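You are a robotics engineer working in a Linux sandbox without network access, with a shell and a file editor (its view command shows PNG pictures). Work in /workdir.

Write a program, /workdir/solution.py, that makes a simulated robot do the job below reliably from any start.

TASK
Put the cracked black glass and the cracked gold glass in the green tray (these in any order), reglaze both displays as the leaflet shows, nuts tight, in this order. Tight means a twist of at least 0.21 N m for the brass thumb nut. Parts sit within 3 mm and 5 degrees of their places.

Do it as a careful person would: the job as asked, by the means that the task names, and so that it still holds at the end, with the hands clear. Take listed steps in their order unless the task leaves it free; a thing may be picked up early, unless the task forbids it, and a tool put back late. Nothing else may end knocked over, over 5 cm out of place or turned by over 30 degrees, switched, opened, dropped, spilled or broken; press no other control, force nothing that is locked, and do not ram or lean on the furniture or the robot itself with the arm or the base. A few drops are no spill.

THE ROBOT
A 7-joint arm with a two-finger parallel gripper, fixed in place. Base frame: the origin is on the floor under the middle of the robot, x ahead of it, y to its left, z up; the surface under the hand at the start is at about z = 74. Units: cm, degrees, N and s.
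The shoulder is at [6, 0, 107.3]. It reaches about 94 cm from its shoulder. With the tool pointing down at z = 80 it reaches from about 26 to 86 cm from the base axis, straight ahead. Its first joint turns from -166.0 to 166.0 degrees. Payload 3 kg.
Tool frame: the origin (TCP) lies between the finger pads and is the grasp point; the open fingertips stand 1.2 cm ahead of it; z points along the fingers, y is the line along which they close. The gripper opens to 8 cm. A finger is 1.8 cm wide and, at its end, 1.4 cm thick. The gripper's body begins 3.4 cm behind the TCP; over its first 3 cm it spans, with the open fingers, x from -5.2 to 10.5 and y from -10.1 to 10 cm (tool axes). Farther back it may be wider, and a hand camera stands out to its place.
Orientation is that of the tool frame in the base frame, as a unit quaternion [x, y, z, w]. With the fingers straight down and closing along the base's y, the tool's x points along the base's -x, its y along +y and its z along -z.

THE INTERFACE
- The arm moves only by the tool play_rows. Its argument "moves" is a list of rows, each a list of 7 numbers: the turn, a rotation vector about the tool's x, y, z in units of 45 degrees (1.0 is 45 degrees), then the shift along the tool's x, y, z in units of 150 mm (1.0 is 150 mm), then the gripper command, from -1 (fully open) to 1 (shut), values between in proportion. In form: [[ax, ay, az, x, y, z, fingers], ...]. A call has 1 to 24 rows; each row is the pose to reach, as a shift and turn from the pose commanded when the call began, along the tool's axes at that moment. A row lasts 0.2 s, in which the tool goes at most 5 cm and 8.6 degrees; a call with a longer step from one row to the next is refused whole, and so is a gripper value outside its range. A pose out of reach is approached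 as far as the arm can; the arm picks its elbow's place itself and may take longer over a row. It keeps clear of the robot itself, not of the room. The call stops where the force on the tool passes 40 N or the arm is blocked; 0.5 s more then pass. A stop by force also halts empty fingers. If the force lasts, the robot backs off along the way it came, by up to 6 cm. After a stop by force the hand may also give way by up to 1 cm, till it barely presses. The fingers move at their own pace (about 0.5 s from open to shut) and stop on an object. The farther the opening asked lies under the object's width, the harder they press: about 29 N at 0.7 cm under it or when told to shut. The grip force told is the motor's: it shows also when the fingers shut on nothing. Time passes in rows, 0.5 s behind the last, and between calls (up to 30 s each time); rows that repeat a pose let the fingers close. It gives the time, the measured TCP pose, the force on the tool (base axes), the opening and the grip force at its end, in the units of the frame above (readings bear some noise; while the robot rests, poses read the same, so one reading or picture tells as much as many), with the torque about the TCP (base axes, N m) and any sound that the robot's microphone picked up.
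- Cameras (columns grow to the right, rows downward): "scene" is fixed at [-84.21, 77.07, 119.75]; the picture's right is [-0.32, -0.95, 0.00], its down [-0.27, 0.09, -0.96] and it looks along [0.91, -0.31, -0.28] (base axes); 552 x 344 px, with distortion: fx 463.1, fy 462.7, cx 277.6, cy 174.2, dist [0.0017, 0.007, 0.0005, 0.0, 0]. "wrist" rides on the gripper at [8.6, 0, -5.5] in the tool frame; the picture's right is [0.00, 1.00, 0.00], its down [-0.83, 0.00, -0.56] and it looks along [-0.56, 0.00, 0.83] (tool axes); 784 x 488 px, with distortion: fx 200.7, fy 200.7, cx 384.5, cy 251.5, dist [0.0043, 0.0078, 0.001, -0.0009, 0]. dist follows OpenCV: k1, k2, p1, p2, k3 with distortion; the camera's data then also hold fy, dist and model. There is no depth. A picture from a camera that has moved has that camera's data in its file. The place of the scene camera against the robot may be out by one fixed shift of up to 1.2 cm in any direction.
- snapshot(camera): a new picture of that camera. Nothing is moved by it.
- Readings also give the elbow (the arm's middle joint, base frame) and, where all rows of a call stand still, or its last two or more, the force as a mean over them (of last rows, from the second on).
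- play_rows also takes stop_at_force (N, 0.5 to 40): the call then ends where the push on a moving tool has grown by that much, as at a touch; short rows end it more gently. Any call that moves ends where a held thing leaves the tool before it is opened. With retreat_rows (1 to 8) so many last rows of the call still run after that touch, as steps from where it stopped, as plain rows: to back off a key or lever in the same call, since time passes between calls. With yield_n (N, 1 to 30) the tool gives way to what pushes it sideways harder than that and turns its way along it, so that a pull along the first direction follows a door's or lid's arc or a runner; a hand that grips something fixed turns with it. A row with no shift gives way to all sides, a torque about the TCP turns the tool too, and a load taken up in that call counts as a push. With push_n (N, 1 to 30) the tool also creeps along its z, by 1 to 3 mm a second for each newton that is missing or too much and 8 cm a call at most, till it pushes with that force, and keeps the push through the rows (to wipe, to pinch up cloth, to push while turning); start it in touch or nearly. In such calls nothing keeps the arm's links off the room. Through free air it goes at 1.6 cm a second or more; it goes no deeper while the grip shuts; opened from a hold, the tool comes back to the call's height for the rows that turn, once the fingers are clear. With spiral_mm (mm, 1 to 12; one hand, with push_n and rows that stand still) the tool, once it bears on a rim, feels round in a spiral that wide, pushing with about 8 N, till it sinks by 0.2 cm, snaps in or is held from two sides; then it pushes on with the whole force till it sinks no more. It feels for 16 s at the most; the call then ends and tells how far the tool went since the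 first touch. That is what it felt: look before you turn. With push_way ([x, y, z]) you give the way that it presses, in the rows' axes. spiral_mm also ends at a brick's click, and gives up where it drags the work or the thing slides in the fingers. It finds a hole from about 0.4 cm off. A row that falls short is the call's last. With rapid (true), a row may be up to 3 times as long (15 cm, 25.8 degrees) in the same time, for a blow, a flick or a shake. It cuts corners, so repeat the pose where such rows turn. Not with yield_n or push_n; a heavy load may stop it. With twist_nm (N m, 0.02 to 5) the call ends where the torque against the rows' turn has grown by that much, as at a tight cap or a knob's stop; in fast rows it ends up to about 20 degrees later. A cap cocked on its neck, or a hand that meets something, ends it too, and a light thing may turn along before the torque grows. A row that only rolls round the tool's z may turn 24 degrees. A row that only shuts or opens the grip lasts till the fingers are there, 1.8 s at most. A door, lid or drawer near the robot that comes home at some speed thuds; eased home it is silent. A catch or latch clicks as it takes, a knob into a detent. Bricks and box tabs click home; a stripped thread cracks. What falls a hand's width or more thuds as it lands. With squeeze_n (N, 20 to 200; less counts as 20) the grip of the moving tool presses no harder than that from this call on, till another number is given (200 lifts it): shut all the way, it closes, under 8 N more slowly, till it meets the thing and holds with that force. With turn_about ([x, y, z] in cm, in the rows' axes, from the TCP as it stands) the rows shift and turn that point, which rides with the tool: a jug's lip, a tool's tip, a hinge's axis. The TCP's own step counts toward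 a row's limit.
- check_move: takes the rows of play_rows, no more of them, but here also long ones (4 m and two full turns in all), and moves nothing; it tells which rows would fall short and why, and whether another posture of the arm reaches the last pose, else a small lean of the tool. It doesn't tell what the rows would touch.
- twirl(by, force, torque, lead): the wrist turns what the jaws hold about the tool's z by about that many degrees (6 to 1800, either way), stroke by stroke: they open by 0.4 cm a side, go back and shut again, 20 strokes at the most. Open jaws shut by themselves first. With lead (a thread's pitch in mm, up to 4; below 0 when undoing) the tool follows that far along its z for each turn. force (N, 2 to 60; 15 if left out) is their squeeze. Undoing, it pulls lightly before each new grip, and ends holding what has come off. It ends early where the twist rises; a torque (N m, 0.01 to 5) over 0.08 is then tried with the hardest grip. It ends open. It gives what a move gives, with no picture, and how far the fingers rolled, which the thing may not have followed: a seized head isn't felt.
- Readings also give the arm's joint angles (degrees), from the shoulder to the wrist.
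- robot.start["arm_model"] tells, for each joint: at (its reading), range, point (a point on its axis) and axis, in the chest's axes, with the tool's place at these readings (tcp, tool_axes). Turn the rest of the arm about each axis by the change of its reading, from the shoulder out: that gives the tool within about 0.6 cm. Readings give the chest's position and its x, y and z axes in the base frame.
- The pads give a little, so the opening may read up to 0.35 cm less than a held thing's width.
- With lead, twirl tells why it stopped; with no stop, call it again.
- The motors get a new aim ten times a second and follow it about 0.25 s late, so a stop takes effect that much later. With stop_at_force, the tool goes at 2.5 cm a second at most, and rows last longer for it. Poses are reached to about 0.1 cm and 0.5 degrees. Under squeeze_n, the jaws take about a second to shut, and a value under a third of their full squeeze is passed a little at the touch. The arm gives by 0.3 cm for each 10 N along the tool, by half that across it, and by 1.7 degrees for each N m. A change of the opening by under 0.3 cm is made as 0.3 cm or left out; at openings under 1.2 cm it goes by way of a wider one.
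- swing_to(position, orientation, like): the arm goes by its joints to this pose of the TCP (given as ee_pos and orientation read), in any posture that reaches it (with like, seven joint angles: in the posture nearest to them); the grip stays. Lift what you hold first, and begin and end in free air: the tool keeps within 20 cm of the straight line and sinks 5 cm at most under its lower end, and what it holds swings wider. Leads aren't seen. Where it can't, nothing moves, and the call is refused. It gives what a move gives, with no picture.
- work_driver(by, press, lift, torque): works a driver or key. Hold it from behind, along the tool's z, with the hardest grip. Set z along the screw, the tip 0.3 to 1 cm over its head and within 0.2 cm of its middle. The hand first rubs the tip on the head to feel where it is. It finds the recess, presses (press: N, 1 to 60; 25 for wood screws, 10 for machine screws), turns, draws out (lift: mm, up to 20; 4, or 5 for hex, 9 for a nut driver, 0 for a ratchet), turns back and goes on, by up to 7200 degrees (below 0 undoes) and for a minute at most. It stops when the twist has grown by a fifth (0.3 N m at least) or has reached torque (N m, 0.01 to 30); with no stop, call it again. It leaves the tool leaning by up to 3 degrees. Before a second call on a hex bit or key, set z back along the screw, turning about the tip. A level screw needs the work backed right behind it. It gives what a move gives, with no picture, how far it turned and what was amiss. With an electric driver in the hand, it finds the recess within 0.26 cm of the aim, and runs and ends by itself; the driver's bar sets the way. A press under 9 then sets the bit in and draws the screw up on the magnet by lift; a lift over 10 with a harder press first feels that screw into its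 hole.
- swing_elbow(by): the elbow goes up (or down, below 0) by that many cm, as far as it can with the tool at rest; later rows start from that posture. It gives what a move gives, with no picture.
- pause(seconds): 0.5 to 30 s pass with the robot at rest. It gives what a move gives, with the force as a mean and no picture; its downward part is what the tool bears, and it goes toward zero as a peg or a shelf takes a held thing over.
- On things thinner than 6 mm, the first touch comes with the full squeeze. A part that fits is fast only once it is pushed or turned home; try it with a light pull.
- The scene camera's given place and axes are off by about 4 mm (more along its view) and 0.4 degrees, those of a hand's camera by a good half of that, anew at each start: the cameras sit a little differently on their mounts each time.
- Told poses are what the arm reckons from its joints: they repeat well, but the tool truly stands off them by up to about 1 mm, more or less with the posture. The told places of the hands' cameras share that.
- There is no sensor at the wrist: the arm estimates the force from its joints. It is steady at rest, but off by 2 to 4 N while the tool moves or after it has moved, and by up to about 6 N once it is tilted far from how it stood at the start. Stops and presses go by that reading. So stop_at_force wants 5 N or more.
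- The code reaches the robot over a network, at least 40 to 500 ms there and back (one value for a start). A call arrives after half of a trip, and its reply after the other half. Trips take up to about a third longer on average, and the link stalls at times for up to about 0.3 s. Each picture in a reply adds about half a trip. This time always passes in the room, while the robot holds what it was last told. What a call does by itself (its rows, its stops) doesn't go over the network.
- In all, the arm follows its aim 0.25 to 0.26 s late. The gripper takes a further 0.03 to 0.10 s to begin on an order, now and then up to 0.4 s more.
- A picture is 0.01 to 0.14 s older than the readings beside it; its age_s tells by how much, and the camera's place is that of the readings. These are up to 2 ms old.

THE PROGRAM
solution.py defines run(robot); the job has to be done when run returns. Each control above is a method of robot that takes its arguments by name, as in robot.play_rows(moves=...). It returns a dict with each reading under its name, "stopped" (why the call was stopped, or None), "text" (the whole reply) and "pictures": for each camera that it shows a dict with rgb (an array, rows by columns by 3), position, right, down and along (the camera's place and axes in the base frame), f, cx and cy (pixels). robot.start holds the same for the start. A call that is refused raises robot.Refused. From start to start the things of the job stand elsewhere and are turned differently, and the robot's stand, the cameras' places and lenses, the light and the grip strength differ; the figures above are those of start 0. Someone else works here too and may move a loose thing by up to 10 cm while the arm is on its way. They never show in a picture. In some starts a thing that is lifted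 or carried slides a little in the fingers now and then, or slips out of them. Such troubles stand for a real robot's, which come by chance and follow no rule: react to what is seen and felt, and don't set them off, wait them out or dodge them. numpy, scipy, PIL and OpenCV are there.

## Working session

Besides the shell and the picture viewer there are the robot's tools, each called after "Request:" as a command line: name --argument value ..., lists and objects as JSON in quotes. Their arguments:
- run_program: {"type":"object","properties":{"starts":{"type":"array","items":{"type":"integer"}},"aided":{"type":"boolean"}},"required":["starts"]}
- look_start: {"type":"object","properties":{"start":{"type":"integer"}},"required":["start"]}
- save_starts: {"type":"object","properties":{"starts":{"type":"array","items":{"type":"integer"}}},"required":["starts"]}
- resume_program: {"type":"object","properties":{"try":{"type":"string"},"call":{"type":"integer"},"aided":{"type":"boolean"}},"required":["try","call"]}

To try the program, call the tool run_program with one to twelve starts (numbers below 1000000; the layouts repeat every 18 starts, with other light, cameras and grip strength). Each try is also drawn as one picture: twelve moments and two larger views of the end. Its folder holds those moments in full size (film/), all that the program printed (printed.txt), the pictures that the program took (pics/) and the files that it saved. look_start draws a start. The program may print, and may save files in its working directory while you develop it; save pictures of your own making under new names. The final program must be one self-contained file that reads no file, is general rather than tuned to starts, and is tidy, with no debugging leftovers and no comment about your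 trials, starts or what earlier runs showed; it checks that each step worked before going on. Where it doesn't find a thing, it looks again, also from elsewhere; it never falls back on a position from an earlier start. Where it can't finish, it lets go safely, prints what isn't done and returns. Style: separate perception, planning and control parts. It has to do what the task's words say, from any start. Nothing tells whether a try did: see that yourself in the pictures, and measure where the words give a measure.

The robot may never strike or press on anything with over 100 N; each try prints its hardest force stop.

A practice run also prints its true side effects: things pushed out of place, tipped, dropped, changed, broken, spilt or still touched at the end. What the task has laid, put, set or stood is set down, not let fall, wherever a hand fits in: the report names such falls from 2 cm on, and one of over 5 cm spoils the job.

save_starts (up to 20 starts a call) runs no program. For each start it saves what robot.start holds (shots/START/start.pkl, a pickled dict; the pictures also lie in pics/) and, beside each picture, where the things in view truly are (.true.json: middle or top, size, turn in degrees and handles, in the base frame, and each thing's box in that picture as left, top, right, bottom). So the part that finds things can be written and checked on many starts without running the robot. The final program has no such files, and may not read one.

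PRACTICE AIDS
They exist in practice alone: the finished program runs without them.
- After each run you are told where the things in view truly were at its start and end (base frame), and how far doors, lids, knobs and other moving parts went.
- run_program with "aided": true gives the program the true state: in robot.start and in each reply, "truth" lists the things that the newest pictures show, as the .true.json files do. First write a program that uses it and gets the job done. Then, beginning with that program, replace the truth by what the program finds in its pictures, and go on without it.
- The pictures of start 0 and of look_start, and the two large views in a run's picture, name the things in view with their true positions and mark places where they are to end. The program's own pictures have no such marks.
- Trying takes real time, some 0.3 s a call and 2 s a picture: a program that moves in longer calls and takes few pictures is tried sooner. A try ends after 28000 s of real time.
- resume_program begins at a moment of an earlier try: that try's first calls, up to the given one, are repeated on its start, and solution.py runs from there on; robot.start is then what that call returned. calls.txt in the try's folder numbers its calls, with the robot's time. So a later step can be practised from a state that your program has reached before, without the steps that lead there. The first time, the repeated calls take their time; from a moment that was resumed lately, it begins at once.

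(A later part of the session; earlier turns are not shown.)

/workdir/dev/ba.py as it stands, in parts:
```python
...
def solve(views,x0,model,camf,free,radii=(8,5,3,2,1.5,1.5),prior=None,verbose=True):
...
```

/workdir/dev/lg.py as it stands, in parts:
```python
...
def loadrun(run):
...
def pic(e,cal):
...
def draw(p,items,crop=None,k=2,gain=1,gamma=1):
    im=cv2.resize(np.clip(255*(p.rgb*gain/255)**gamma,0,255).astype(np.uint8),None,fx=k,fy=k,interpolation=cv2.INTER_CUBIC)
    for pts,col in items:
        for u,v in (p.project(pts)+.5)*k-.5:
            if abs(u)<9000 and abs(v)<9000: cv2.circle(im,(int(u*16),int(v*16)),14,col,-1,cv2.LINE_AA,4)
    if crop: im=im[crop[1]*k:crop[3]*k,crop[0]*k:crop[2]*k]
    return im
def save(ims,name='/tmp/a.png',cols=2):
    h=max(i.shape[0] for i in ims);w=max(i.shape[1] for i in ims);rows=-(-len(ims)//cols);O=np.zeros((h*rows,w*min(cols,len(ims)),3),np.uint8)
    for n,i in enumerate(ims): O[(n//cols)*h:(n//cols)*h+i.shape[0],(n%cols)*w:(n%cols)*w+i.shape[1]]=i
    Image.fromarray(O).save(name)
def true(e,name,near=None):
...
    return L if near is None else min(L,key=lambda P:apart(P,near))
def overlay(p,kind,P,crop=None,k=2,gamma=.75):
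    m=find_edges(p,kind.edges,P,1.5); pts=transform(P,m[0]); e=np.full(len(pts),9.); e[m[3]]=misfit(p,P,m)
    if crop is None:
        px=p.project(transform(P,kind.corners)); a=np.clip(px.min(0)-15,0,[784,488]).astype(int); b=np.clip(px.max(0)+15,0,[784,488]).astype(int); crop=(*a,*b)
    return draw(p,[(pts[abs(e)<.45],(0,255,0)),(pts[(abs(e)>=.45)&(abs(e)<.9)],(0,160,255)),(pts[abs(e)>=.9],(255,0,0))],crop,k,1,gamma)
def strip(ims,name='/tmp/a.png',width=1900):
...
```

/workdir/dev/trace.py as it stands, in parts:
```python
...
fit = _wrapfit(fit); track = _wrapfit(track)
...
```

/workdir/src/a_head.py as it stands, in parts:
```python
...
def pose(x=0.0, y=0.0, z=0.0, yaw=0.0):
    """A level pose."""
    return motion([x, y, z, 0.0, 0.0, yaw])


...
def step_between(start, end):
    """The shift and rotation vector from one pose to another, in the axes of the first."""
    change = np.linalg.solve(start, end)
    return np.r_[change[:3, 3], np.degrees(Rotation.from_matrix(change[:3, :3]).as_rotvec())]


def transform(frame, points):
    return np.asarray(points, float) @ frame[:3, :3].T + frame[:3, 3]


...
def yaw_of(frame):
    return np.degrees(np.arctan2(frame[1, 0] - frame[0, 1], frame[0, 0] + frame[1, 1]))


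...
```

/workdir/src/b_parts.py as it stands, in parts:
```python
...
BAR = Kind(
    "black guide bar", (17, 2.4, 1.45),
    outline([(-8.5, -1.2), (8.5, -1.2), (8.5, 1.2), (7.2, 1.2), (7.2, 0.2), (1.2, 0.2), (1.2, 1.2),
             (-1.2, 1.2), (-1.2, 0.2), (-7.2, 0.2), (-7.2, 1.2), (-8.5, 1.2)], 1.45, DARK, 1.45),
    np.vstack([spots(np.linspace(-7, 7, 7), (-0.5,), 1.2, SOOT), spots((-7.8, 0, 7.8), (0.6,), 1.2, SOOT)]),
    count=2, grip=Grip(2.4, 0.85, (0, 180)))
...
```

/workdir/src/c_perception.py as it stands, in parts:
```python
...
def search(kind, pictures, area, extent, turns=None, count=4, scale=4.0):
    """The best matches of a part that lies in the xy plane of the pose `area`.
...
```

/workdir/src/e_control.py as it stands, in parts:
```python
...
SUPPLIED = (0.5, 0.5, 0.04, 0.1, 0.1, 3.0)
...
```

```bash
cd /workdir && cat src/e_control.py
```

```text
# ============================================================================
# Control
# ============================================================================

class Unfinished(Exception):
    """A step of the job cannot be done."""


class Arm:
    """Moves the tool to poses in the base frame and takes pictures with its camera.

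    Each move returns why the robot stopped early, or None.
    """
    WIDEST = 8.0

    def __init__(self, robot):
        self.robot = robot
        self.reading = robot.start
        self.kinematics = Kinematics(robot.start)
        self.calibration = Calibration()
        self.mount = np.linalg.solve(self.tool, camera_pose(robot.start["pictures"]["wrist"]))
        self.asked_opening = self.WIDEST

    @property
    def tool(self):
        turn = Rotation.from_quat(self.reading["orientation"]).as_rotvec(degrees=True)
        return motion(np.r_[self.reading["ee_pos"], turn])

    @property
    def opening(self):
        return self.reading["grip_width"]

    def play(self, poses, **options):
        fingers = 1 - 2 * self.asked_opening / self.WIDEST
        origin = self.tool
        for first in range(0, len(poses), 24):
            batch = poses[first:first + 24]
            steps = [step_between(origin, p) for p in batch]
            rows = [[*map(float, s[3:] / 45), *map(float, s[:3] / 15), float(fingers)] for s in steps]
            self.reading = self.robot.play_rows(moves=rows, **options)
            if self.reading["stopped"]:
                return self.reading["stopped"]
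            origin = batch[-1]
        return None

    def move(self, *targets, stride=4.5):
        poses = self.kinematics.path(self.tool, -self.reading["joint angles"][6], targets, stride)
        return self.play(poses + poses[-1:] * 2)

    def travel(self, target, ceiling, stride=4.5):
        """Go up to the height `ceiling`, across, and gently down to a pose."""
        start = self.tool
        over = at_height(target, max(ceiling, target[2, 3]))
        if apart(start, target) < 1.5 and np.linalg.norm(step_between(start, target)[3:]) < 8:
            return self.move(at_height(target, max(start[2, 3], target[2, 3])), target, stride=1.5)
        stopped = self.move(at_height(start, max(ceiling, start[2, 3])), over, stride=stride)
        return stopped or (self.move(target, stride=1.5) if over[2, 3] > target[2, 3] else None)

    def settle(self, target):
        """Take out what is left of the way to a pose, in hops too long for the motors to ignore."""
        for _ in range(3):
            error = step_between(self.tool, target)
            if np.linalg.norm(error[:3]) < 0.025 and np.linalg.norm(error[3:]) < 0.15:
                break
            stopped = self.move(raised(target, 0.3), raised(target, 0.3), target, stride=1.0)
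            if stopped:
                return stopped
        return None

    def lower(self, target, force=7.0):
        """Go slowly to a pose just below; a touch ends the move."""
        start = self.tool
        step = step_between(start, target)
        count = max(1, int(np.linalg.norm(step[:3]) / 0.24))
        poses = [start @ motion(step * k / count) for k in range(1, count + 1)]
        return self.play(poses + [target] * 2, stop_at_force=force)

    def lift(self, height):
        return self.move(raised(self.tool, height), stride=1.0)

    def set_opening(self, opening):
        self.asked_opening = float(np.clip(opening, 0, self.WIDEST))
        return self.play([self.tool] * 3)

    def twirl(self, angle, torque, pitch):
        self.reading = self.robot.twirl(by=float(angle), force=20, torque=torque, lead=10 * pitch)
        self.asked_opening = self.opening
        return self.reading["stopped"]

    def look(self):
        shot = self.robot.snapshot(camera="wrist")["pictures"]["wrist"]
        picture = Picture(shot, self.calibration, self.tool @ self.mount)
        picture.cover_gripper(self.tool, self.opening)
        return picture


@dataclass(eq=False)
class Part:
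    kind: Kind
    pose: np.ndarray
    placed: bool = False


# How far a pose may be off, in the part's axes: lying where it was supplied, lying anyhow.
SUPPLIED = (0.5, 0.5, 0.04, 0.1, 0.1, 3.0)
ANYHOW = (0.5, 0.5, 0.3, 3.0, 3.0, 3.0)
CONVINCING = 0.5                  # the least merit of a sighting that is believed


class Bench:
    """What is known of the things on the bench; carries the camera round to find out."""
    # Tool poses in the mould's frame, as the arguments of tool_pose.
    CALIBRATION_VIEWS = [(0, 3, 14, 90), (-10, 4, 12, 90), (-3, 0, 11, 180), (-6, 0, 15, 180, 22),
                         (10, 4, 12, 90), (3, 0, 11, 5), (0, 7, 14, 90, 25),
                         (-5, 3, 13, 90, 0, 22), (5, 3, 13, 90, 0, -22)]
    SURVEYS = [[(28, -8, 24, 90), (0, -8, 24, 90), (-30, -8, 24, 90)],
               [(-36, 0, 20, 110), (-20, -14, 20, 70), (-12, 5, 20, 90),
                (12, 5, 20, 90), (16, -14, 20, 110), (28, 0, 20, 70)]]
    LOOSE_KINDS = (TRAY, NEW_GLASS, PAD, GOLD_GLASS, BAR, NUT, PLATE, BLACK_GLASS)

    def __init__(self, arm):
        self.arm = arm
        self.mould = None
        self.leaflets = []
        self.parts = []

    @property
    def surface(self):
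        return self.mould @ pose(z=-BASE_HEIGHT)

    def obstacles(self, without=None):
        """Points on the tops of all that the hand must not touch."""
        return np.vstack([transform(self.mould, MOULD_POINTS)]
                         + [transform(leaflet, LEAFLET_POINTS) for leaflet in self.leaflets]
                         + [transform(p.pose, p.kind.edges[:, :3]) for p in self.parts if p is not without])

    def skyline(self, without=None):
        """The height at which things pass safely over the work."""
        tops = [p.pose[2, 3] + p.kind.size[2] for p in self.parts if p is not without]
        return max([self.mould[2, 3] + STUD_TOP] + tops) + 1.2

    def view(self, tool):
        """A picture from a pose, or as near to it as the arm reaches."""
        inwards = (self.arm.kinematics.shoulder - tool[:3, 3]) * [1, 1, 0]
        for share in np.arange(0, 0.4, 0.03):
            nearer = pose(*share * inwards) @ tool
            if self.arm.kinematics.reaches(nearer):
                self.arm.travel(nearer, self.mould[2, 3] + 10)
                break
        return self.arm.look()

    def find_mould(self):
        """Find the mould and calibrate the wrist camera on it."""
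        for picture in self.distant_pictures():
            score, guess = search(MOULD, [picture], pose(30, 0, BENCH_HEIGHT + BASE_HEIGHT),
                                  (55, 80), count=1, scale=2.0)[0]
            if score < 0.3:
                continue
            self.mould = guess
            self.arm.move(at_height(self.arm.tool, max(self.arm.tool[2, 3], guess[2, 3] + 24)))
            sightings = detect(MOULD, [self.view(guess @ tool_pose(0, 3, 22, 90))], guess, (10, 10),
                               (0, -3, 3), (1, 1, 1, 0.01, 0.01, 3))
            if not sightings or sightings[0].merit < 0.4:
                continue
            self.mould = levelled(sightings[0].pose)
            pictures = [self.view(self.mould @ tool_pose(*view)) for view in self.CALIBRATION_VIEWS]
            sighting = calibrate(self.arm.calibration, pictures, self.mould)
            if sighting.support > 0.6:
                self.mould = sighting.pose
                return
        raise Unfinished("the bonding mould was not found")

    def distant_pictures(self):
        yield self.arm.look()
        yield Picture(self.arm.robot.start["pictures"]["scene"], Calibration())
        for bearing in (30, -30, 80, -80):
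            self.arm.travel(pose(yaw=bearing) @ tool_pose(42, 0, BENCH_HEIGHT + 34, 0), BENCH_HEIGHT + 34)
            yield self.arm.look()

    def take_stock(self):
        pictures = [self.view(self.mould @ tool_pose(*view)) for view in self.SURVEYS[0]]
        matches = search(LEAFLET, pictures, self.surface @ pose(-15, 25), (70, 12),
                         turns=np.arange(-21, 22, 1.5), count=6, scale=2.0)
        for score, leaflet in matches:
            if score > 0.25 and all(apart(leaflet, other) > 36 for other in self.leaflets):
                self.leaflets.append(leaflet)
        for kind in self.LOOSE_KINDS:
            for sighting in self.recognise(kind, pictures, self.surface, (54, 33))[:kind.count]:
                self.parts.append(Part(kind, sighting.pose))

    def recognise(self, kind, pictures, area, extent, anyhow=False):
        """Sightings of a kind that no known part accounts for."""
        heights = {kind.height, 0.0, 0.5, 2.7, 3.5} if anyhow else {kind.height}
        sightings = detect(kind, pictures, area, extent, heights, ANYHOW if anyhow else SUPPLIED)
        return [s for s in sightings if s.merit > CONVINCING and not any(
            apart(s.pose, p.pose) < 0.6 * min(kind.size[:2]) and (p.kind is kind or not p.placed)
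            and abs(s.pose[2, 3] - p.pose[2, 3]) < 1.5 for p in self.parts)]

    def look_for(self, kind, last_seen=None):
        """Find a part of a kind: round where it was last seen, else all over the bench."""
        searches = [([self.mould @ tool_pose(*view) for view in views], self.surface, (54, 33))
                    for views in self.SURVEYS]
        if last_seen is not None:
            x, y, _ = np.linalg.solve(self.mould, last_seen)[:3, 3]
            views = [self.mould @ tool_pose(np.clip(x, -45, 28) + side, np.clip(y - 2, -22, 10), 15, 90)
                     for side in (-4, 4)]
            searches.insert(0, (views, self.surface @ pose(x, y), (15, 15)))
        for views, area, extent in searches:
            pictures = [self.view(tool) for tool in views]
            sightings = (self.recognise(kind, pictures, area, extent)
                         + self.recognise(kind, pictures, area, extent, anyhow=True))
            if sightings:
                best = max(sightings, key=lambda s: s.merit - 0.004 * apart(s.pose, area))
                best = next(s for s in sightings if apart(s.pose, best.pose) < 1 and s.merit > best.merit - 0.08)
                self.parts.append(Part(kind, best.pose))
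                return self.parts[-1]
        raise Unfinished(f"the {kind.name} was not found")

    def find(self, kind, near):
        """The waiting part of a kind that lies nearest to a pose."""
        waiting = [p for p in self.parts if p.kind is kind and not p.placed]
        return min(waiting, key=lambda p: apart(p.pose, near)) if waiting else self.look_for(kind)

    def find_again(self, part):
        self.parts.remove(part)
        return self.look_for(part.kind, part.pose)


class Handler:
    """Picks parts up and sets them down, looking before and after each move that counts."""
    NUDGES = [(0, 0), (0, 0), (0.06, 0), (-0.06, 0), (0, 0.06), (0, -0.06),
              (0.07, 0.07), (-0.07, -0.07), (0.07, -0.07), (-0.07, 0.07)]

    def __init__(self, arm, bench):
        self.arm, self.bench = arm, bench
        self.hold = None          # the pose of the part in the hand, in the tool's frame

    def transfer(self, part, seat_of):
        """Bring a part to the seat that `seat_of` gives; returns the part as it lies there."""
        for _ in range(6):
            if self.pick(part, seat_of()) and self.place(part, seat_of) and self.check(part, seat_of()):
                part.placed = True
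                return part
            part = self.bench.find_again(part)
        raise Unfinished(f"the {part.kind.name} would not go into its place")

    def pick(self, part, seat):
        arm, kind = self.arm, part.kind
        grasp = self.approach(part, seat)
        if grasp is None:
            return False
        tool = part.pose @ grasp.tool
        arm.move(raised(tool, 1.6), stride=1.0)
        arm.settle(raised(tool, 1.6))
        arm.lower(tool, force=10)
        sighting = fit(kind, part.pose, [arm.look()], ANYHOW)
        if (sighting.merit < 0.8 * CONVINCING or apart(sighting.pose, part.pose) > 0.25
                or arm.tool[2, 3] > tool[2, 3] + 0.2):
            arm.lift(4)
            return False
        arm.set_opening(kind.grip.span - 0.8)
        self.hold = np.linalg.solve(arm.tool, part.pose)
        if abs(arm.opening - kind.grip.span) > 0.45:
            self.let_go(part)
            return False
        arm.lift(2)
        return self.holds(part)

    def approach(self, part, seat):
        """Bring the open fingers over a part; returns the grasp once the camera confirms the place."""
        arm, bench, kind = self.arm, self.bench, part.kind
        for _ in range(4):
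            grasp = plan_grasp(kind, part.pose, seat.poses(kind), bench.obstacles(part),
                               bench.mould[:3, 3], arm.kinematics)
            if grasp is None:
                raise Unfinished(f"the {kind.name} lies where the hand cannot take it")
            arm.asked_opening = grasp.opening
            arm.travel(raised(part.pose @ grasp.tool, 3.5), bench.skyline() + FINGERTIPS + 1)
            supplied = abs(part.pose[2, 3] - bench.surface[2, 3] - kind.height) < 0.15 and tilt_of(part.pose) < 1
            sighting = fit(kind, part.pose, [arm.look()], SUPPLIED if supplied else ANYHOW, (10, 6, 4, 2.5, 1.5))
            if sighting.merit < 0.8 * CONVINCING:
                return None
            change, part.pose = step_between(part.pose, sighting.pose), sighting.pose
            if np.linalg.norm(change[:3]) < 0.3:
                return grasp
        return None

    def holds(self, part):
        """Whether the part is still between the fingers; if not, it is taken to lie under them."""
        part.pose = self.arm.tool @ self.hold
        if self.arm.opening < part.kind.grip.span - 0.5:
            self.hold = None
        return self.hold is not None

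    def measure_hold(self, part):
        """See how the part sits in the fingers now; returns whether it still does."""
        if not self.holds(part):
            return False
        tool = self.arm.tool
        sighting = track(part.kind, part.pose, [self.arm.look()], ANYHOW, [tool @ s for s in slides(self.hold)])
        if sighting.merit > 0.6 * CONVINCING:
            self.hold, part.pose = np.linalg.solve(tool, sighting.pose), sighting.pose
        return True

    def tool_for(self, goal, height):
        return raised(goal, height) @ np.linalg.inv(self.hold)

    def place(self, part, seat_of):
        """Carry the part in the hand to its seat and let it go there."""
        arm, bench, kind = self.arm, self.bench, part.kind
        seat = seat_of()
        goal = choose_goal(kind, seat.poses(kind), self.hold, bench.obstacles(part), arm.kinematics)
        if goal is None:
            raise Unfinished(f"the {kind.name} cannot be reached into its place")
        above = self.tool_for(goal, bench.skyline(part) - goal[2, 3])
        arm.travel(above, above[2, 3], stride=3.0)
        if not self.measure_hold(part):
            return False
        for nudge in self.NUDGES:
            aim = goal @ pose(*nudge)
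            if not self.hover(part, aim, seat.guided + 0.35):
                return False
            arm.lower(self.tool_for(aim, seat.drop))
            if not self.measure_hold(part):
                return False
            if seat.holds(kind, part.pose, seat.drop + 0.06):
                self.let_go(part)
                return True
            arm.lift(goal[2, 3] + seat.guided + 1.0 - part.pose[2, 3])
        raise Unfinished(f"the {kind.name} would not go into its place")

    def hover(self, part, goal, height):
        """Hold the part exactly over a pose, by what the camera sees of it."""
        self.arm.move(self.tool_for(goal, height), stride=1.0)
        for _ in range(3):
            if not self.measure_hold(part):
                return False
            target = self.tool_for(goal, height)
            correction = np.linalg.norm(step_between(self.arm.tool, target)[:3])
            self.arm.settle(target)
            if correction < 0.2:
                break
        return self.holds(part)

    def let_go(self, part):
        self.arm.set_opening(max(self.arm.opening, part.kind.grip.span) + 2 * RELEASE_GAP)
        self.hold = None
        self.arm.lift(4)

    def check(self, part, seat):
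        """Whether a part that was let go lies in its seat."""
        pictures = [self.arm.look()]
        for _ in range(2):
            sighting = fit(part.kind, at_height(part.pose, seat.pose[2, 3]), pictures, ANYHOW)
            if sighting.merit > 0.8 * CONVINCING and seat.holds(part.kind, sighting.pose):
                part.pose = sighting.pose
                return True
            self.arm.move(raised(self.arm.tool @ motion([1.5, 2.0, 0, 0, 0, 0]), 3))
            pictures.append(self.arm.look())
        return False
```

```bash
cd /workdir && cat src/f_job.py dev/trace.py dev/lg.py build.sh
```

```text
# ============================================================================
# The job
# ============================================================================

DISPLAY_Z, GLASS_Z, PAD_Z, PLATE_Z = 0.58, 0.78, 0.98, 1.45
PLATE_TOP = PLATE_Z + 0.8
THREAD_START, THREAD_PITCH = STUD_TOP - 0.55, 0.125
TIGHTENING_TORQUE = 0.4           # N m; well over the 0.21 asked for, as the arm's sense of it is rough


class Job:
    def __init__(self, robot):
        self.arm = Arm(robot)
        self.bench = Bench(self.arm)
        self.handler = Handler(self.arm, self.bench)
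        self.bars, self.nuts = [], []
        self.steps = [("find the mould and the parts", self.get_ready),
                      ("put the cracked glasses in the tray", self.scrap_glasses),
                      ("lay the displays on their beds", self.lay_displays),
                      ("set the guide bars on their dowels", self.set_bars),
                      ("lay the new glasses", self.lay_glasses),
                      ("lay the press pads", self.lay_pads),
                      ("set the press plate over the studs", self.set_plate),
                      ("put the nuts on the studs", self.start_nuts),
                      ("tighten the nuts", self.tighten_nuts)]

    def bring(self, kind, seat):
        return self.handler.transfer(self.bench.find(kind, seat.pose), lambda: seat)

    def get_ready(self):
        self.bench.find_mould()
        self.bench.take_stock()

    def scrap_glasses(self):
        bench = self.bench
        tray = bench.find(TRAY, bench.mould)
        self.rests = []
        for kind, x, drop in ((GOLD_GLASS, 1.7, 0.4), (BLACK_GLASS, -1.7, 0.6)):
            glass = bench.find(kind, bench.mould)
            self.rests.append(glass.pose)
            self.handler.transfer(glass, lambda: Seat(tray.pose @ pose(x, 0, 0.45), 0.5, drop, (1.5, 0.8, 8)))

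    def lay_displays(self):
        bench = self.bench
        for rest, x in zip(self.rests, (BED_X, -BED_X)):
            bench.look_for(DISPLAY, rest)
        for x in (BED_X, -BED_X):
            self.bring(DISPLAY, Seat(bench.mould @ pose(x, 0, DISPLAY_Z), PIN_TOP - DISPLAY_Z))

    def set_bars(self):
        self.bars = [self.bring(BAR, Seat(self.bench.mould @ pose(0, y, 0, yaw), DOWEL_TOP))
                     for y, yaw in ((-BAR_Y, 0), (BAR_Y, 180))]

    def pocket_seat(self, x, z, *more):
        near, far = self.bars
        return Seat(pocket(near.pose, far.pose, x, self.bench.mould[2, 3] + z), BAR.size[2] - z, *more)

    def lay_glasses(self):
        for x in (BED_X, -BED_X):
            self.bring(NEW_GLASS, self.pocket_seat(x, GLASS_Z))

    def lay_pads(self):
        for x in (BED_X, -BED_X):
            self.bring(PAD, self.pocket_seat(x, PAD_Z, 0.2))

    def set_plate(self):
        self.bring(PLATE, Seat(self.bench.mould @ pose(z=PLATE_Z), STUD_TOP - PLATE_Z))

    def start_nuts(self):
        self.nuts = [self.bring(NUT, Seat(self.bench.mould @ pose(x, 0, THREAD_START),
                                          STUD_TOP - THREAD_START, -0.05, (0.25, 0.3, 6)))
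                     for x in (STUD_X, -STUD_X)]

    def gap_under(self, nut):
        """Straddle a nut on its stud and see how far it stands over the plate."""
        arm, mould = self.arm, self.bench.mould
        x = np.sign(np.linalg.solve(mould, nut.pose)[0, 3]) * STUD_X
        stud = mould @ pose(x)
        if apart(arm.tool, stud) > 0.5:
            arm.asked_opening = NUT.grip.span + 1.4
            above = tool_pose(*stud[:2, 3], nut.pose[2, 3] + 3.5, 0)
            above = tool_pose(*above[:3, 3], arm.kinematics.bearing(above) + 40)
            arm.travel(above, self.bench.skyline() + FINGERTIPS + 0.5)
        picture = arm.look()
        guesses = [at_height(stud, mould[2, 3] + z) @ pose(yaw=yaw)
                   for z in np.arange(PLATE_TOP, THREAD_START + 0.2, 0.3) for yaw in (0, 15)]
        sighting = max((fit(NUT, guess, [picture], (0.02, 0.02, 0.5, 0.3, 0.3, 8)) for guess in guesses),
                       key=lambda s: s.merit)
        if sighting.merit > 0.6 * CONVINCING:
            nut.pose = sighting.pose
        tool = tool_pose(*stud[:2, 3], nut.pose[2, 3] + 0.45 + FINGERTIPS, heading_of(arm.tool))
        arm.settle(raised(tool, 0.5))
        arm.lower(tool)
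        return nut.pose[2, 3] - mould[2, 3] - PLATE_TOP

    def tighten_nuts(self):
        arm = self.arm
        for nut in self.nuts:
            for _ in range(6):
                way = self.gap_under(nut) - 0.1
                if way < 0.04 or arm.twirl(min(360 * way / THREAD_PITCH, 900), TIGHTENING_TORQUE, THREAD_PITCH):
                    break
        firm = 0
        for nut in self.nuts[::-1] * 6:
            self.gap_under(nut)
            stopped = arm.twirl(180, TIGHTENING_TORQUE, THREAD_PITCH)
            firm = firm + 1 if stopped else 0
            if firm == 3:
                return
        raise Unfinished("the nuts do not come tight")

    def withdraw(self):
        self.arm.set_opening(self.arm.opening + 0.6)
        self.arm.lift(10)


def run(robot):
    job = Job(robot)
    for index, (_, step) in enumerate(job.steps):
        try:
            step()
        except (Unfinished, robot.Refused) as trouble:
            print(f"Stopped: {trouble}. Not done: " + "; ".join(name for name, _ in job.steps[index:]) + ".")
            break
    else:
        print("Both displays are reglazed and the nuts are tight.")
    job.withdraw()


# ---- dev tracing (not part of the final program) ----
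import pickle, sys, time as _time
np.set_printoptions(precision=2, suppress=True, linewidth=170)
LOG = []; _out = open('trace.txt', 'w'); _S = {}
def note(*a): print(*a, file=_out, flush=True)
def _where(n=2):
    f = sys._getframe(n); names = []
    while f and len(names) < 3:
        if f.f_code.co_name not in ('<listcomp>', '<genexpr>', '<lambda>', 'move', '_w'): names.append(f.f_code.co_name)
        f = f.f_back
    return '<'.join(names)
def _rel(P):
    M = _S['job'].bench.mould
    if M is None: M = np.eye(4)
    R = np.linalg.solve(M, P); r = step_between(levelled(R), R)
    return f'({R[0,3]:.2f} {R[1,3]:.2f} {R[2,3]:.2f} y{yaw_of(R):.1f} t{r[3]:.1f},{r[4]:.1f})'
class _Proxy:
    def __init__(s, r): s.r = r; s.start = r.start; s.Refused = r.Refused; s.n = 0
    def __getattr__(s, name):
        def _w(**k):
            s.n += 1; r = getattr(s.r, name)(**k)
            if name == 'snapshot':
                a = _S['job'].arm; shot = r['pictures']['wrist']
                LOG.append(dict(label=_where(3), call=s.n, tool=a.tool, mount=a.mount, opening=a.opening, truth=r.get('truth') or [], fits=[], shot={k: v for k, v in shot.items() if k != 'rgb'}))
            elif name == 'twirl': note(f'  #{s.n} twirl {k["by"]:.0f} rolled {r.get("fingers rolled")} strokes {r.get("strokes")} z{r["ee_pos"][2]} q7 {r["joint angles"][6]} t{r["t"]}', r['stopped'] or '')
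            elif r.get('stopped'): note(f'  #{s.n} STOP {_where(3)}: {r["stopped"][:110]} F={r["wrist_force"]} w={r["grip_width"]}')
            elif 'short' in r['text']: note(f'  #{s.n} SHORT {_where(3)}', r['text'][-200:])
            return r
        return _w
def _wrapfit(fn):
    def _w(kind, guess, pictures, *a, **k):
        s = fn(kind, guess, pictures, *a, **k); c = sys._getframe(1).f_code.co_name
        if c not in ('track', '<listcomp>', '<genexpr>', 'detect'):
            d = step_between(guess, s.pose); LOG[-1]['fits'].append((kind.name, guess, s.pose, s.merit))
            T = [t for t in LOG[-1]['truth'] if t['name'] == kind.name]; tr = ''
            if T: t = min(T, key=lambda t: np.hypot(*(np.array(t['centre'][:2]) - s.pose[:2, 3]))); tr = f' err{s.pose[:2,3]-t["centre"][:2]}'
            note(f'  #{_S["robot"].n} {c[:12]:12s} {_rel(s.pose)} m{s.merit:.2f} moved {np.linalg.norm(d[:3]):.2f}/{np.linalg.norm(d[3:]):.1f}{tr}')
        return s
    return _w
fit = _wrapfit(fit); track = _wrapfit(track)
def _trace(cls, name, before=None, after=None):
    fn = getattr(cls, name)
    def _w(self, *a, **k):
        if before: note(before(self, *a, **k))
        r = fn(self, *a, **k)
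        if after: note(after(self, r, *a, **k))
        return r
    setattr(cls, name, _w)
_trace(Handler, 'transfer', lambda s, p, *a: f'{p.kind.name} at {_rel(p.pose)} t={s.arm.reading["t"]} #{_S["robot"].n}')
_trace(Handler, 'approach', None, lambda s, r, *a: '  grasp ' + ('NONE' if r is None else f'h{heading_of(r.tool):.0f} {r.tool[:2,3]} lean {180-tilt_of(r.tool):.0f} open {r.opening:.1f}'))
_trace(Bench, 'look_for', lambda s, k, *a: f'  LOOK_FOR {k.name} #{_S["robot"].n}', lambda s, r, *a: f'   found {_rel(r.pose)}')
_trace(Bench, 'find_mould', None, lambda s, r: (LOG.append((s.mould, s.arm.calibration.values.copy())), f'mould {s.mould[:3,3]} {yaw_of(s.mould):.2f} cal {s.arm.calibration.values}')[1])
_trace(Bench, 'take_stock', None, lambda s, r: 'stock ' + ' '.join(p.kind.name.split()[-1] for p in s.parts) + ' leaflets ' + ' '.join(_rel(l) for l in s.leaflets))
_trace(Job, 'gap_under', None, lambda s, r, n: f'  #{_S["robot"].n} gap {r:.2f} {_rel(n.pose)}')
_trace(Job, '__init__', lambda s, r: _S.update(job=s) or 'start')
_run = run
def run(robot):
    _S['robot'] = _Proxy(robot); t = _time.time()
    try: _run(_S['robot'])
    finally:
        note(f'real {_time.time()-t:.0f}s cpu {_time.process_time():.0f}s pictures {len(LOG)}'); pickle.dump(LOG, open('log.pkl', 'wb'))
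import pickle,glob,json,sys,time
from PIL import Image
exec(''.join(open(f).read() for f in sorted(glob.glob('/workdir/src/[a-f]_*.py'))))
np.set_printoptions(precision=2,suppress=True,linewidth=170)
def loadrun(run):
    d=glob.glob(f'/workdir/runs/{run}*')[0]
    L=pickle.load(open(d+'/log.pkl','rb')); cal=Calibration(); M=None
    fs=sorted((f for f in glob.glob(d+'/pics/*_wrist.png')),key=lambda f:int(f.split('/')[-1].split('_')[0]))
    E=[e for e in L if isinstance(e,dict)]; fs=fs[-len(E):]
    for e in L:
        if not isinstance(e,dict): M,cal.values=e[0],e[1].copy()
    for e,f in zip(E,fs): e['file']=f
    return M,cal,E
def pic(e,cal):
    p=Picture(dict(e['shot'],rgb=np.asarray(Image.open(e['file']).convert('RGB'))),cal,e['tool']@e['mount'] if 'mount' in e else None); p.cover_gripper(e['tool'],e['opening']); return p
def draw(p,items,crop=None,k=2,gain=1,gamma=1):
    im=cv2.resize(np.clip(255*(p.rgb*gain/255)**gamma,0,255).astype(np.uint8),None,fx=k,fy=k,interpolation=cv2.INTER_CUBIC)
    for pts,col in items:
        for u,v in (p.project(pts)+.5)*k-.5:
            if abs(u)<9000 and abs(v)<9000: cv2.circle(im,(int(u*16),int(v*16)),14,col,-1,cv2.LINE_AA,4)
    if crop: im=im[crop[1]*k:crop[3]*k,crop[0]*k:crop[2]*k]
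    return im
def save(ims,name='/tmp/a.png',cols=2):
    h=max(i.shape[0] for i in ims);w=max(i.shape[1] for i in ims);rows=-(-len(ims)//cols);O=np.zeros((h*rows,w*min(cols,len(ims)),3),np.uint8)
    for n,i in enumerate(ims): O[(n//cols)*h:(n//cols)*h+i.shape[0],(n%cols)*w:(n%cols)*w+i.shape[1]]=i
    Image.fromarray(O).save(name)
def true(e,name,near=None):
    L=[pose(*t['centre'][:2],t['foot_top_z'][0],t['yaw']+180*('guide bar' in name)) for t in e['truth'] if t['name']==name]
    return L if near is None else min(L,key=lambda P:apart(P,near))
def overlay(p,kind,P,crop=None,k=2,gamma=.75):
    m=find_edges(p,kind.edges,P,1.5); pts=transform(P,m[0]); e=np.full(len(pts),9.); e[m[3]]=misfit(p,P,m)
    if crop is None:
        px=p.project(transform(P,kind.corners)); a=np.clip(px.min(0)-15,0,[784,488]).astype(int); b=np.clip(px.max(0)+15,0,[784,488]).astype(int); crop=(*a,*b)
    return draw(p,[(pts[abs(e)<.45],(0,255,0)),(pts[(abs(e)>=.45)&(abs(e)<.9)],(0,160,255)),(pts[abs(e)>=.9],(255,0,0))],crop,k,1,gamma)
def strip(ims,name='/tmp/a.png',width=1900):
    rows=[[]]
    for i in ims:
        if sum(j.shape[1] for j in rows[-1])+i.shape[1]>width and rows[-1]: rows.append([])
        rows[-1].append(i)
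    O=np.zeros((sum(max(i.shape[0] for i in r) for r in rows),max(sum(i.shape[1] for i in r) for r in rows),3),np.uint8); y=0
    for r in rows:
        x=0
        for i in r: O[y:y+i.shape[0],x:x+i.shape[1]]=i; x+=i.shape[1]
        y+=max(i.shape[0] for i in r)
    Image.fromarray(O).save(name)
#!/bin/bash
# usage: build.sh [extra dev files...]
cd /workdir; cat src/*.py "$@" > solution.py; python3 -m py_compile solution.py && wc -l solution.py
```

```bash
cd /workdir && cat runs/015_start3/trace.txt; ls runs/015_start3 runs/015_start3/pics | head -40
```

```text
start
mould [51.51  6.12 76.05] -90.03 cal [ 0.02 -0.1  -0.02 -0.07 -0.05 -0.06  1.03  0.23  0.19  0.  ]
stock tray glass glass pad pad glass bar nut nut plate glass leaflets (-0.50 26.00 -2.00 y0.0 t0.0,0.0) (-85.00 25.50 -2.00 y0.0 t0.0,0.0)
cracked gold glass at (-21.08 -11.90 0.72 y4.5 t0.0,-0.0) t=52.2 #28
  #32 approach     (-21.09 -11.91 0.71 y4.4 t0.1,-0.0) m0.84 moved 0.02/0.1 err[0.01 0.01]
  grasp h-90 [-0.  0.] lean 0 open 7.2
  #38 pick         (-21.08 -11.94 0.71 y4.3 t0.5,0.5) m0.75 moved 0.03/0.7 err[-0.02  0.01]
  #43 measure_hold (-24.72 14.76 4.86 y177.6 t-0.1,0.3) m0.66 moved 0.01/0.1 err[-0.02  0.03]
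  #45 measure_hold (-24.71 14.80 -0.73 y177.0 t0.1,-0.1) m0.96 moved 0.05/0.2 err[0.02 0.01]
  #50 measure_hold (-24.65 14.78 -1.13 y177.0 t-0.3,-0.2) m0.96 moved 0.01/0.1 err[-0.    0.06]
  #53 check        (-24.65 14.74 -1.58 y177.0 t0.2,0.2) m0.82 moved 0.06/0.6 err[-0.04  0.06]
cracked black glass at (-30.26 -12.62 0.66 y4.3 t0.0,-0.1) t=101.1 #53
  #57 approach     (-30.26 -12.68 0.68 y4.4 t0.0,-0.1) m0.85 moved 0.07/0.1 err[-0.05 -0.02]
  grasp h-90 [-0.  0.] lean 0 open 7.2
  #60 pick         (-30.24 -12.72 0.71 y4.4 t0.3,0.0) m0.74 moved 0.06/0.3 err[-0.1  -0.04]
  #65 measure_hold (-21.24 14.49 4.90 y177.2 t-0.4,0.2) m0.67 moved 0.06/0.3 err[0.01 0.05]
  #67 measure_hold (-21.23 14.70 -0.67 y177.2 t0.3,0.0) m0.66 moved 0.10/0.2 err[0.12 0.04]
  #72 measure_hold (-21.27 15.08 -0.95 y177.5 t1.0,-0.8) m0.64 moved 0.45/1.1 err[ 0.5  -0.02]
  #75 check        (-21.26 15.00 -1.54 y177.4 t1.8,-2.8) m0.56 moved 0.07/2.2 err[0.43 0.07]
  LOOK_FOR bare display #75
   found (-20.97 -13.52 0.41 y4.4 t-0.1,0.0)
  LOOK_FOR bare display #79
   found (-30.14 -14.23 0.46 y4.4 t-0.1,0.0)
bare display at (-20.97 -13.52 0.41 y4.4 t-0.1,0.0) t=151.8 #83
  #86 approach     (-20.99 -13.50 0.47 y4.4 t-0.1,0.0) m0.64 moved 0.06/0.0 err[0.02 0.02]
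  grasp h90 [0. 2.] lean 0 open 6.8
  #92 pick         (-20.98 -13.51 0.52 y4.3 t-0.2,0.1) m0.70 moved 0.05/0.2 err[0.01 0.  ]
  #96 measure_hold (4.16 -0.02 5.09 y-0.2 t0.2,-0.3) m0.84 moved 0.06/0.3 err[-0.01  0.05]
  #98 measure_hold (4.21 0.04 1.09 y0.4 t-0.3,-0.1) m0.86 moved 0.00/0.1 err[0.05 0.01]
  #103 measure_hold (4.19 0.03 0.65 y-0.2 t0.0,0.6) m0.85 moved 0.01/0.3 err[0.04 0.02]
  #106 check        (4.21 -0.01 0.60 y-0.3 t-0.3,0.0) m0.91 moved 0.05/0.6 err[-0.01  0.01]
bare display at (-30.14 -14.23 0.46 y4.4 t-0.1,0.0) t=187.4 #106
  #109 approach     (-30.14 -14.24 0.47 y4.4 t-0.1,0.0) m0.66 moved 0.01/0.0 err[-0.01  0.07]
  grasp h90 [0. 2.] lean 0 open 6.8
  #115 pick         (-30.15 -14.23 0.51 y4.4 t-0.2,-0.0) m0.65 moved 0.04/0.1 err[0.   0.08]
  #119 measure_hold (-4.26 0.04 4.66 y0.4 t3.1,0.2) m0.82 moved 0.13/3.3 err[ 0.06 -0.03]
  #121 measure_hold (-4.25 0.03 1.07 y-0.1 t0.2,-0.5) m0.87 moved 0.00/0.1 err[0.04 0.07]
  #125 STOP lower<place<transfer: stopped in row 3: the force on the tool changed by as much as was asked; the commanded pose now lies on the ro F=[2.0, -0.3, 0.5] w=5.27
  #126 measure_hold (-4.17 -0.03 0.63 y0.4 t-0.5,-0.0) m0.87 moved 0.00/0.0 err[-0.02  0.09]
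  #129 check        (-4.16 -0.03 0.59 y0.4 t-0.4,0.0) m0.80 moved 0.02/0.1 err[-0.02  0.07]
black guide bar at (-0.14 -15.28 -2.00 y18.5 t-0.0,0.0) t=222.9 #129
  #132 approach     (-0.06 -15.31 -2.01 y18.4 t-0.0,-0.0) m0.86 moved 0.09/0.1 err[-0.   -0.01]
  grasp h180 [ 0. -0.] lean 0 open 3.8
  #138 pick         (-0.08 -15.34 -2.00 y18.4 t-0.6,-0.1) m0.83 moved 0.03/0.6 err[-0.03  0.01]
  #142 measure_hold (-0.00 -6.42 4.89 y0.4 t-0.8,-0.0) m0.82 moved 0.05/0.9 err[-0.01  0.03]
  #144 measure_hold (-0.02 -6.35 1.53 y-0.1 t0.5,0.1) m0.82 moved 0.02/0.7 err[0.06 0.04]
  #149 measure_hold (0.01 -6.37 0.01 y-0.1 t-0.0,-0.1) m0.63 moved 0.01/0.2 err[0.04 0.01]
  #152 check        (0.03 -6.40 0.00 y-0.1 t-0.5,-0.3) m0.75 moved 0.03/0.5 err[ 0.01 -0.01]
  LOOK_FOR black guide bar #152
real 274s cpu 23s pictures 58
runs/015_start3:
calls.txt
film
film.png
log.pkl
pics
printed.txt
solution.py
trace.txt

runs/015_start3/pics:
000_scene.json
000_scene.png
000_wrist.json
000_wrist.png
001_wrist.json
001_wrist.png
005_wrist.json
005_wrist.png
007_wrist.json
007_wrist.png
010_wrist.json
010_wrist.png
012_wrist.json
012_wrist.png
015_wrist.json
015_wrist.png
017_wrist.json
017_wrist.png
020_wrist.json
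020_wrist.png
022_wrist.json
022_wrist.png
025_wrist.json
025_wrist.png
027_wrist.json
027_wrist.png
030_wrist.json
030_wrist.png
032_wrist.json
```

```bash
cd /workdir && cat > /tmp/t.py <<'EOF'
exec(open('dev/lg.py').read())
M,cal,E=loadrun('015')
for i,e in enumerate(E): print(i,e['call'],e['label'],e['file'].split('/')[-1])
S=[e for e in E if 'take_stock' in e['label']]
ims=[]
for e in S:
    p=pic(e,cal)
    its=[(transform(P,BAR.edges[:,:3]),(255,0,0)) for P in true(e,'black guide bar')]
    im=draw(p,its,k=1,gamma=.8); im[p.clear==0]//=2
    ims.append(im)
save(ims)
EOF
python3 /tmp/t.py
```

```text
0 1 distant_pictures<find_mould<get_ready 001_wrist.png
1 4 view<find_mould<get_ready 005_wrist.png
2 6 view<find_mould<get_ready 007_wrist.png
3 8 view<find_mould<get_ready 010_wrist.png
4 10 view<find_mould<get_ready 012_wrist.png
5 12 view<find_mould<get_ready 015_wrist.png
6 14 view<find_mould<get_ready 017_wrist.png
7 16 view<find_mould<get_ready 020_wrist.png
8 18 view<find_mould<get_ready 022_wrist.png
9 20 view<find_mould<get_ready 025_wrist.png
10 22 view<find_mould<get_ready 027_wrist.png
11 24 view<take_stock<get_ready 030_wrist.png
12 26 view<take_stock<get_ready 032_wrist.png
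13 28 view<take_stock<get_ready 035_wrist.png
14 32 approach<pick<transfer 040_wrist.png
15 38 pick<transfer<scrap_glasses 048_wrist.png
16 43 measure_hold<place<transfer 055_wrist.png
17 45 measure_hold<hover<place 058_wrist.png
18 50 measure_hold<place<transfer 064_wrist.png
19 53 check<transfer<scrap_glasses 068_wrist.png
20 57 approach<pick<transfer 073_wrist.png
21 60 pick<transfer<scrap_glasses 077_wrist.png
22 65 measure_hold<place<transfer 083_wrist.png
23 67 measure_hold<hover<place 085_wrist.png
24 72 measure_hold<place<transfer 091_wrist.png
25 75 check<transfer<scrap_glasses 095_wrist.png
26 77 view<look_for<lay_displays 097_wrist.png
27 79 view<look_for<lay_displays 099_wrist.png
28 81 view<look_for<lay_displays 102_wrist.png
29 83 view<look_for<lay_displays 104_wrist.png
30 86 approach<pick<transfer 107_wrist.png
31 92 pick<transfer<bring 114_wrist.png
32 96 measure_hold<place<transfer 119_wrist.png
33 98 measure_hold<hover<place 121_wrist.png
34 103 measure_hold<place<transfer 127_wrist.png
35 106 check<transfer<bring 130_wrist.png
36 109 approach<pick<transfer 134_wrist.png
37 115 pick<transfer<bring 141_wrist.png
38 119 measure_hold<place<transfer 145_wrist.png
39 121 measure_hold<hover<place 147_wrist.png
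40 126 measure_hold<place<transfer 153_wrist.png
41 129 check<transfer<bring 156_wrist.png
42 132 approach<pick<transfer 160_wrist.png
43 138 pick<transfer<bring 166_wrist.png
44 142 measure_hold<place<transfer 171_wrist.png
45 144 measure_hold<hover<place 173_wrist.png
46 149 measure_hold<place<transfer 179_wrist.png
47 152 check<transfer<bring 182_wrist.png
48 154 view<look_for<find 184_wrist.png
49 156 view<look_for<find 187_wrist.png
50 158 view<look_for<find 189_wrist.png
51 160 view<look_for<find 191_wrist.png
52 162 view<look_for<find 194_wrist.png
53 164 view<look_for<find 196_wrist.png
54 166 view<look_for<find 198_wrist.png
55 168 view<look_for<find 200_wrist.png
56 170 view<look_for<find 202_wrist.png
```

View /tmp/a.png

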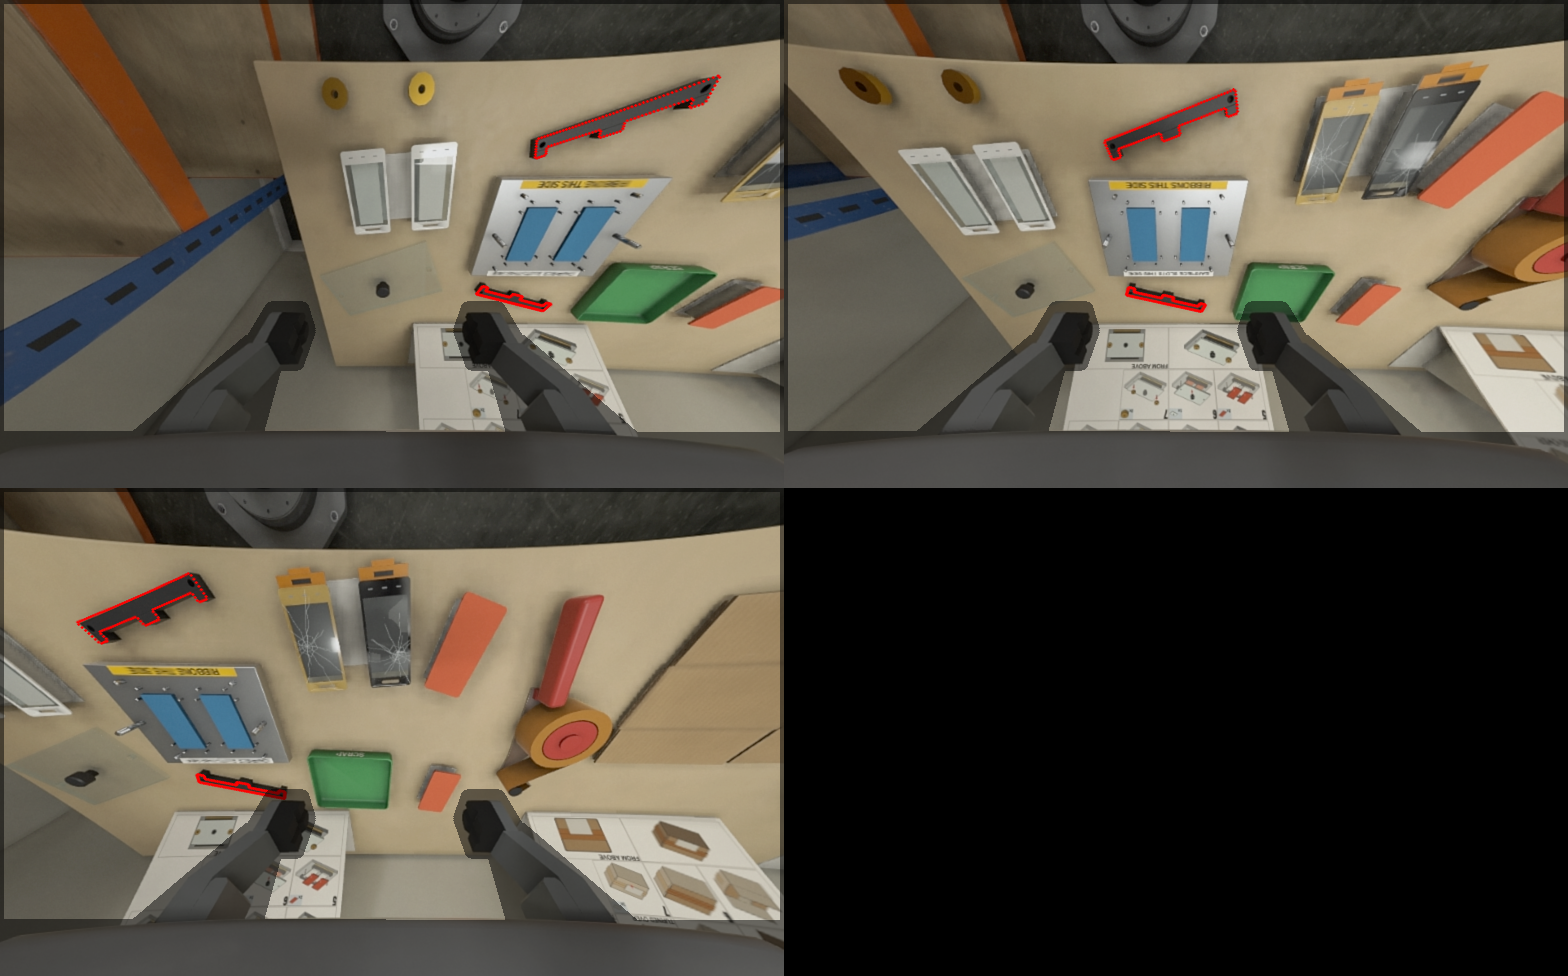

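```bash
cd /workdir && cat > /tmp/t.py <<'EOF'
exec(open('dev/lg.py').read())
M,cal,E=loadrun('015')
S=[e for e in E if 'take_stock' in e['label']]
P=[pic(e,cal) for e in S]
surf=M@pose(z=-2)
for sc,pl in search(BAR,P,surf,(54,33),count=5):
    s=fit(BAR,pl,P,SUPPLIED); print(round(sc,2),np.linalg.solve(M,pl)[:3,3],yaw_of(pl),s.support,s.likeness,s.visible,s.merit)
T=true(S[1],'black guide bar'); ims=[]
for t in T:
    s=fit(BAR,t,P,SUPPLIED); print('true',t[:3,3],yaw_of(t),s.support,s.likeness,s.visible,s.merit, step_between(t,s.pose))
    for p in P: ims.append(overlay(p,BAR,s.pose,k=5))
strip(ims)
EOF
python3 /tmp/t.py
```

```text
0.57 [  0.25 -15.25  -2.  ] -72.50553653233528 0.835502148962517 1.0 1.0 0.835502148962517
0.47 [-33.   -22.25  -2.  ] 91.07221006202082 0.16577995414789726 1.0 1.0 0.16577995414789726
0.47 [-48.5  -22.25  -2.  ] 88.15117887283587 0.24618298195866545 1.0 1.0 0.24618298195866545
0.46 [-18.  -22.5  -2. ] 91.07221006202082 0.24565184222025874 1.0 1.0 0.24565184222025874
0.46 [-51.25 -22.25  -2.  ] 91.07221006202082 0.20007847753882554 1.0 1.0 0.20007847753882554
true [67.6  5.7 74. ] 72.0 0.8737416773530193 1.0 1.0 0.8737416773530193 [ 0.05 -0.04 -0.06  0.01  0.   -0.28]
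true [36.2  6.2 74. ] -72.00000000000003 0.8606967431424535 1.0 1.0 0.8606967431424535 [-0.06  0.04  0.03 -0.03  0.02  0.48]
```

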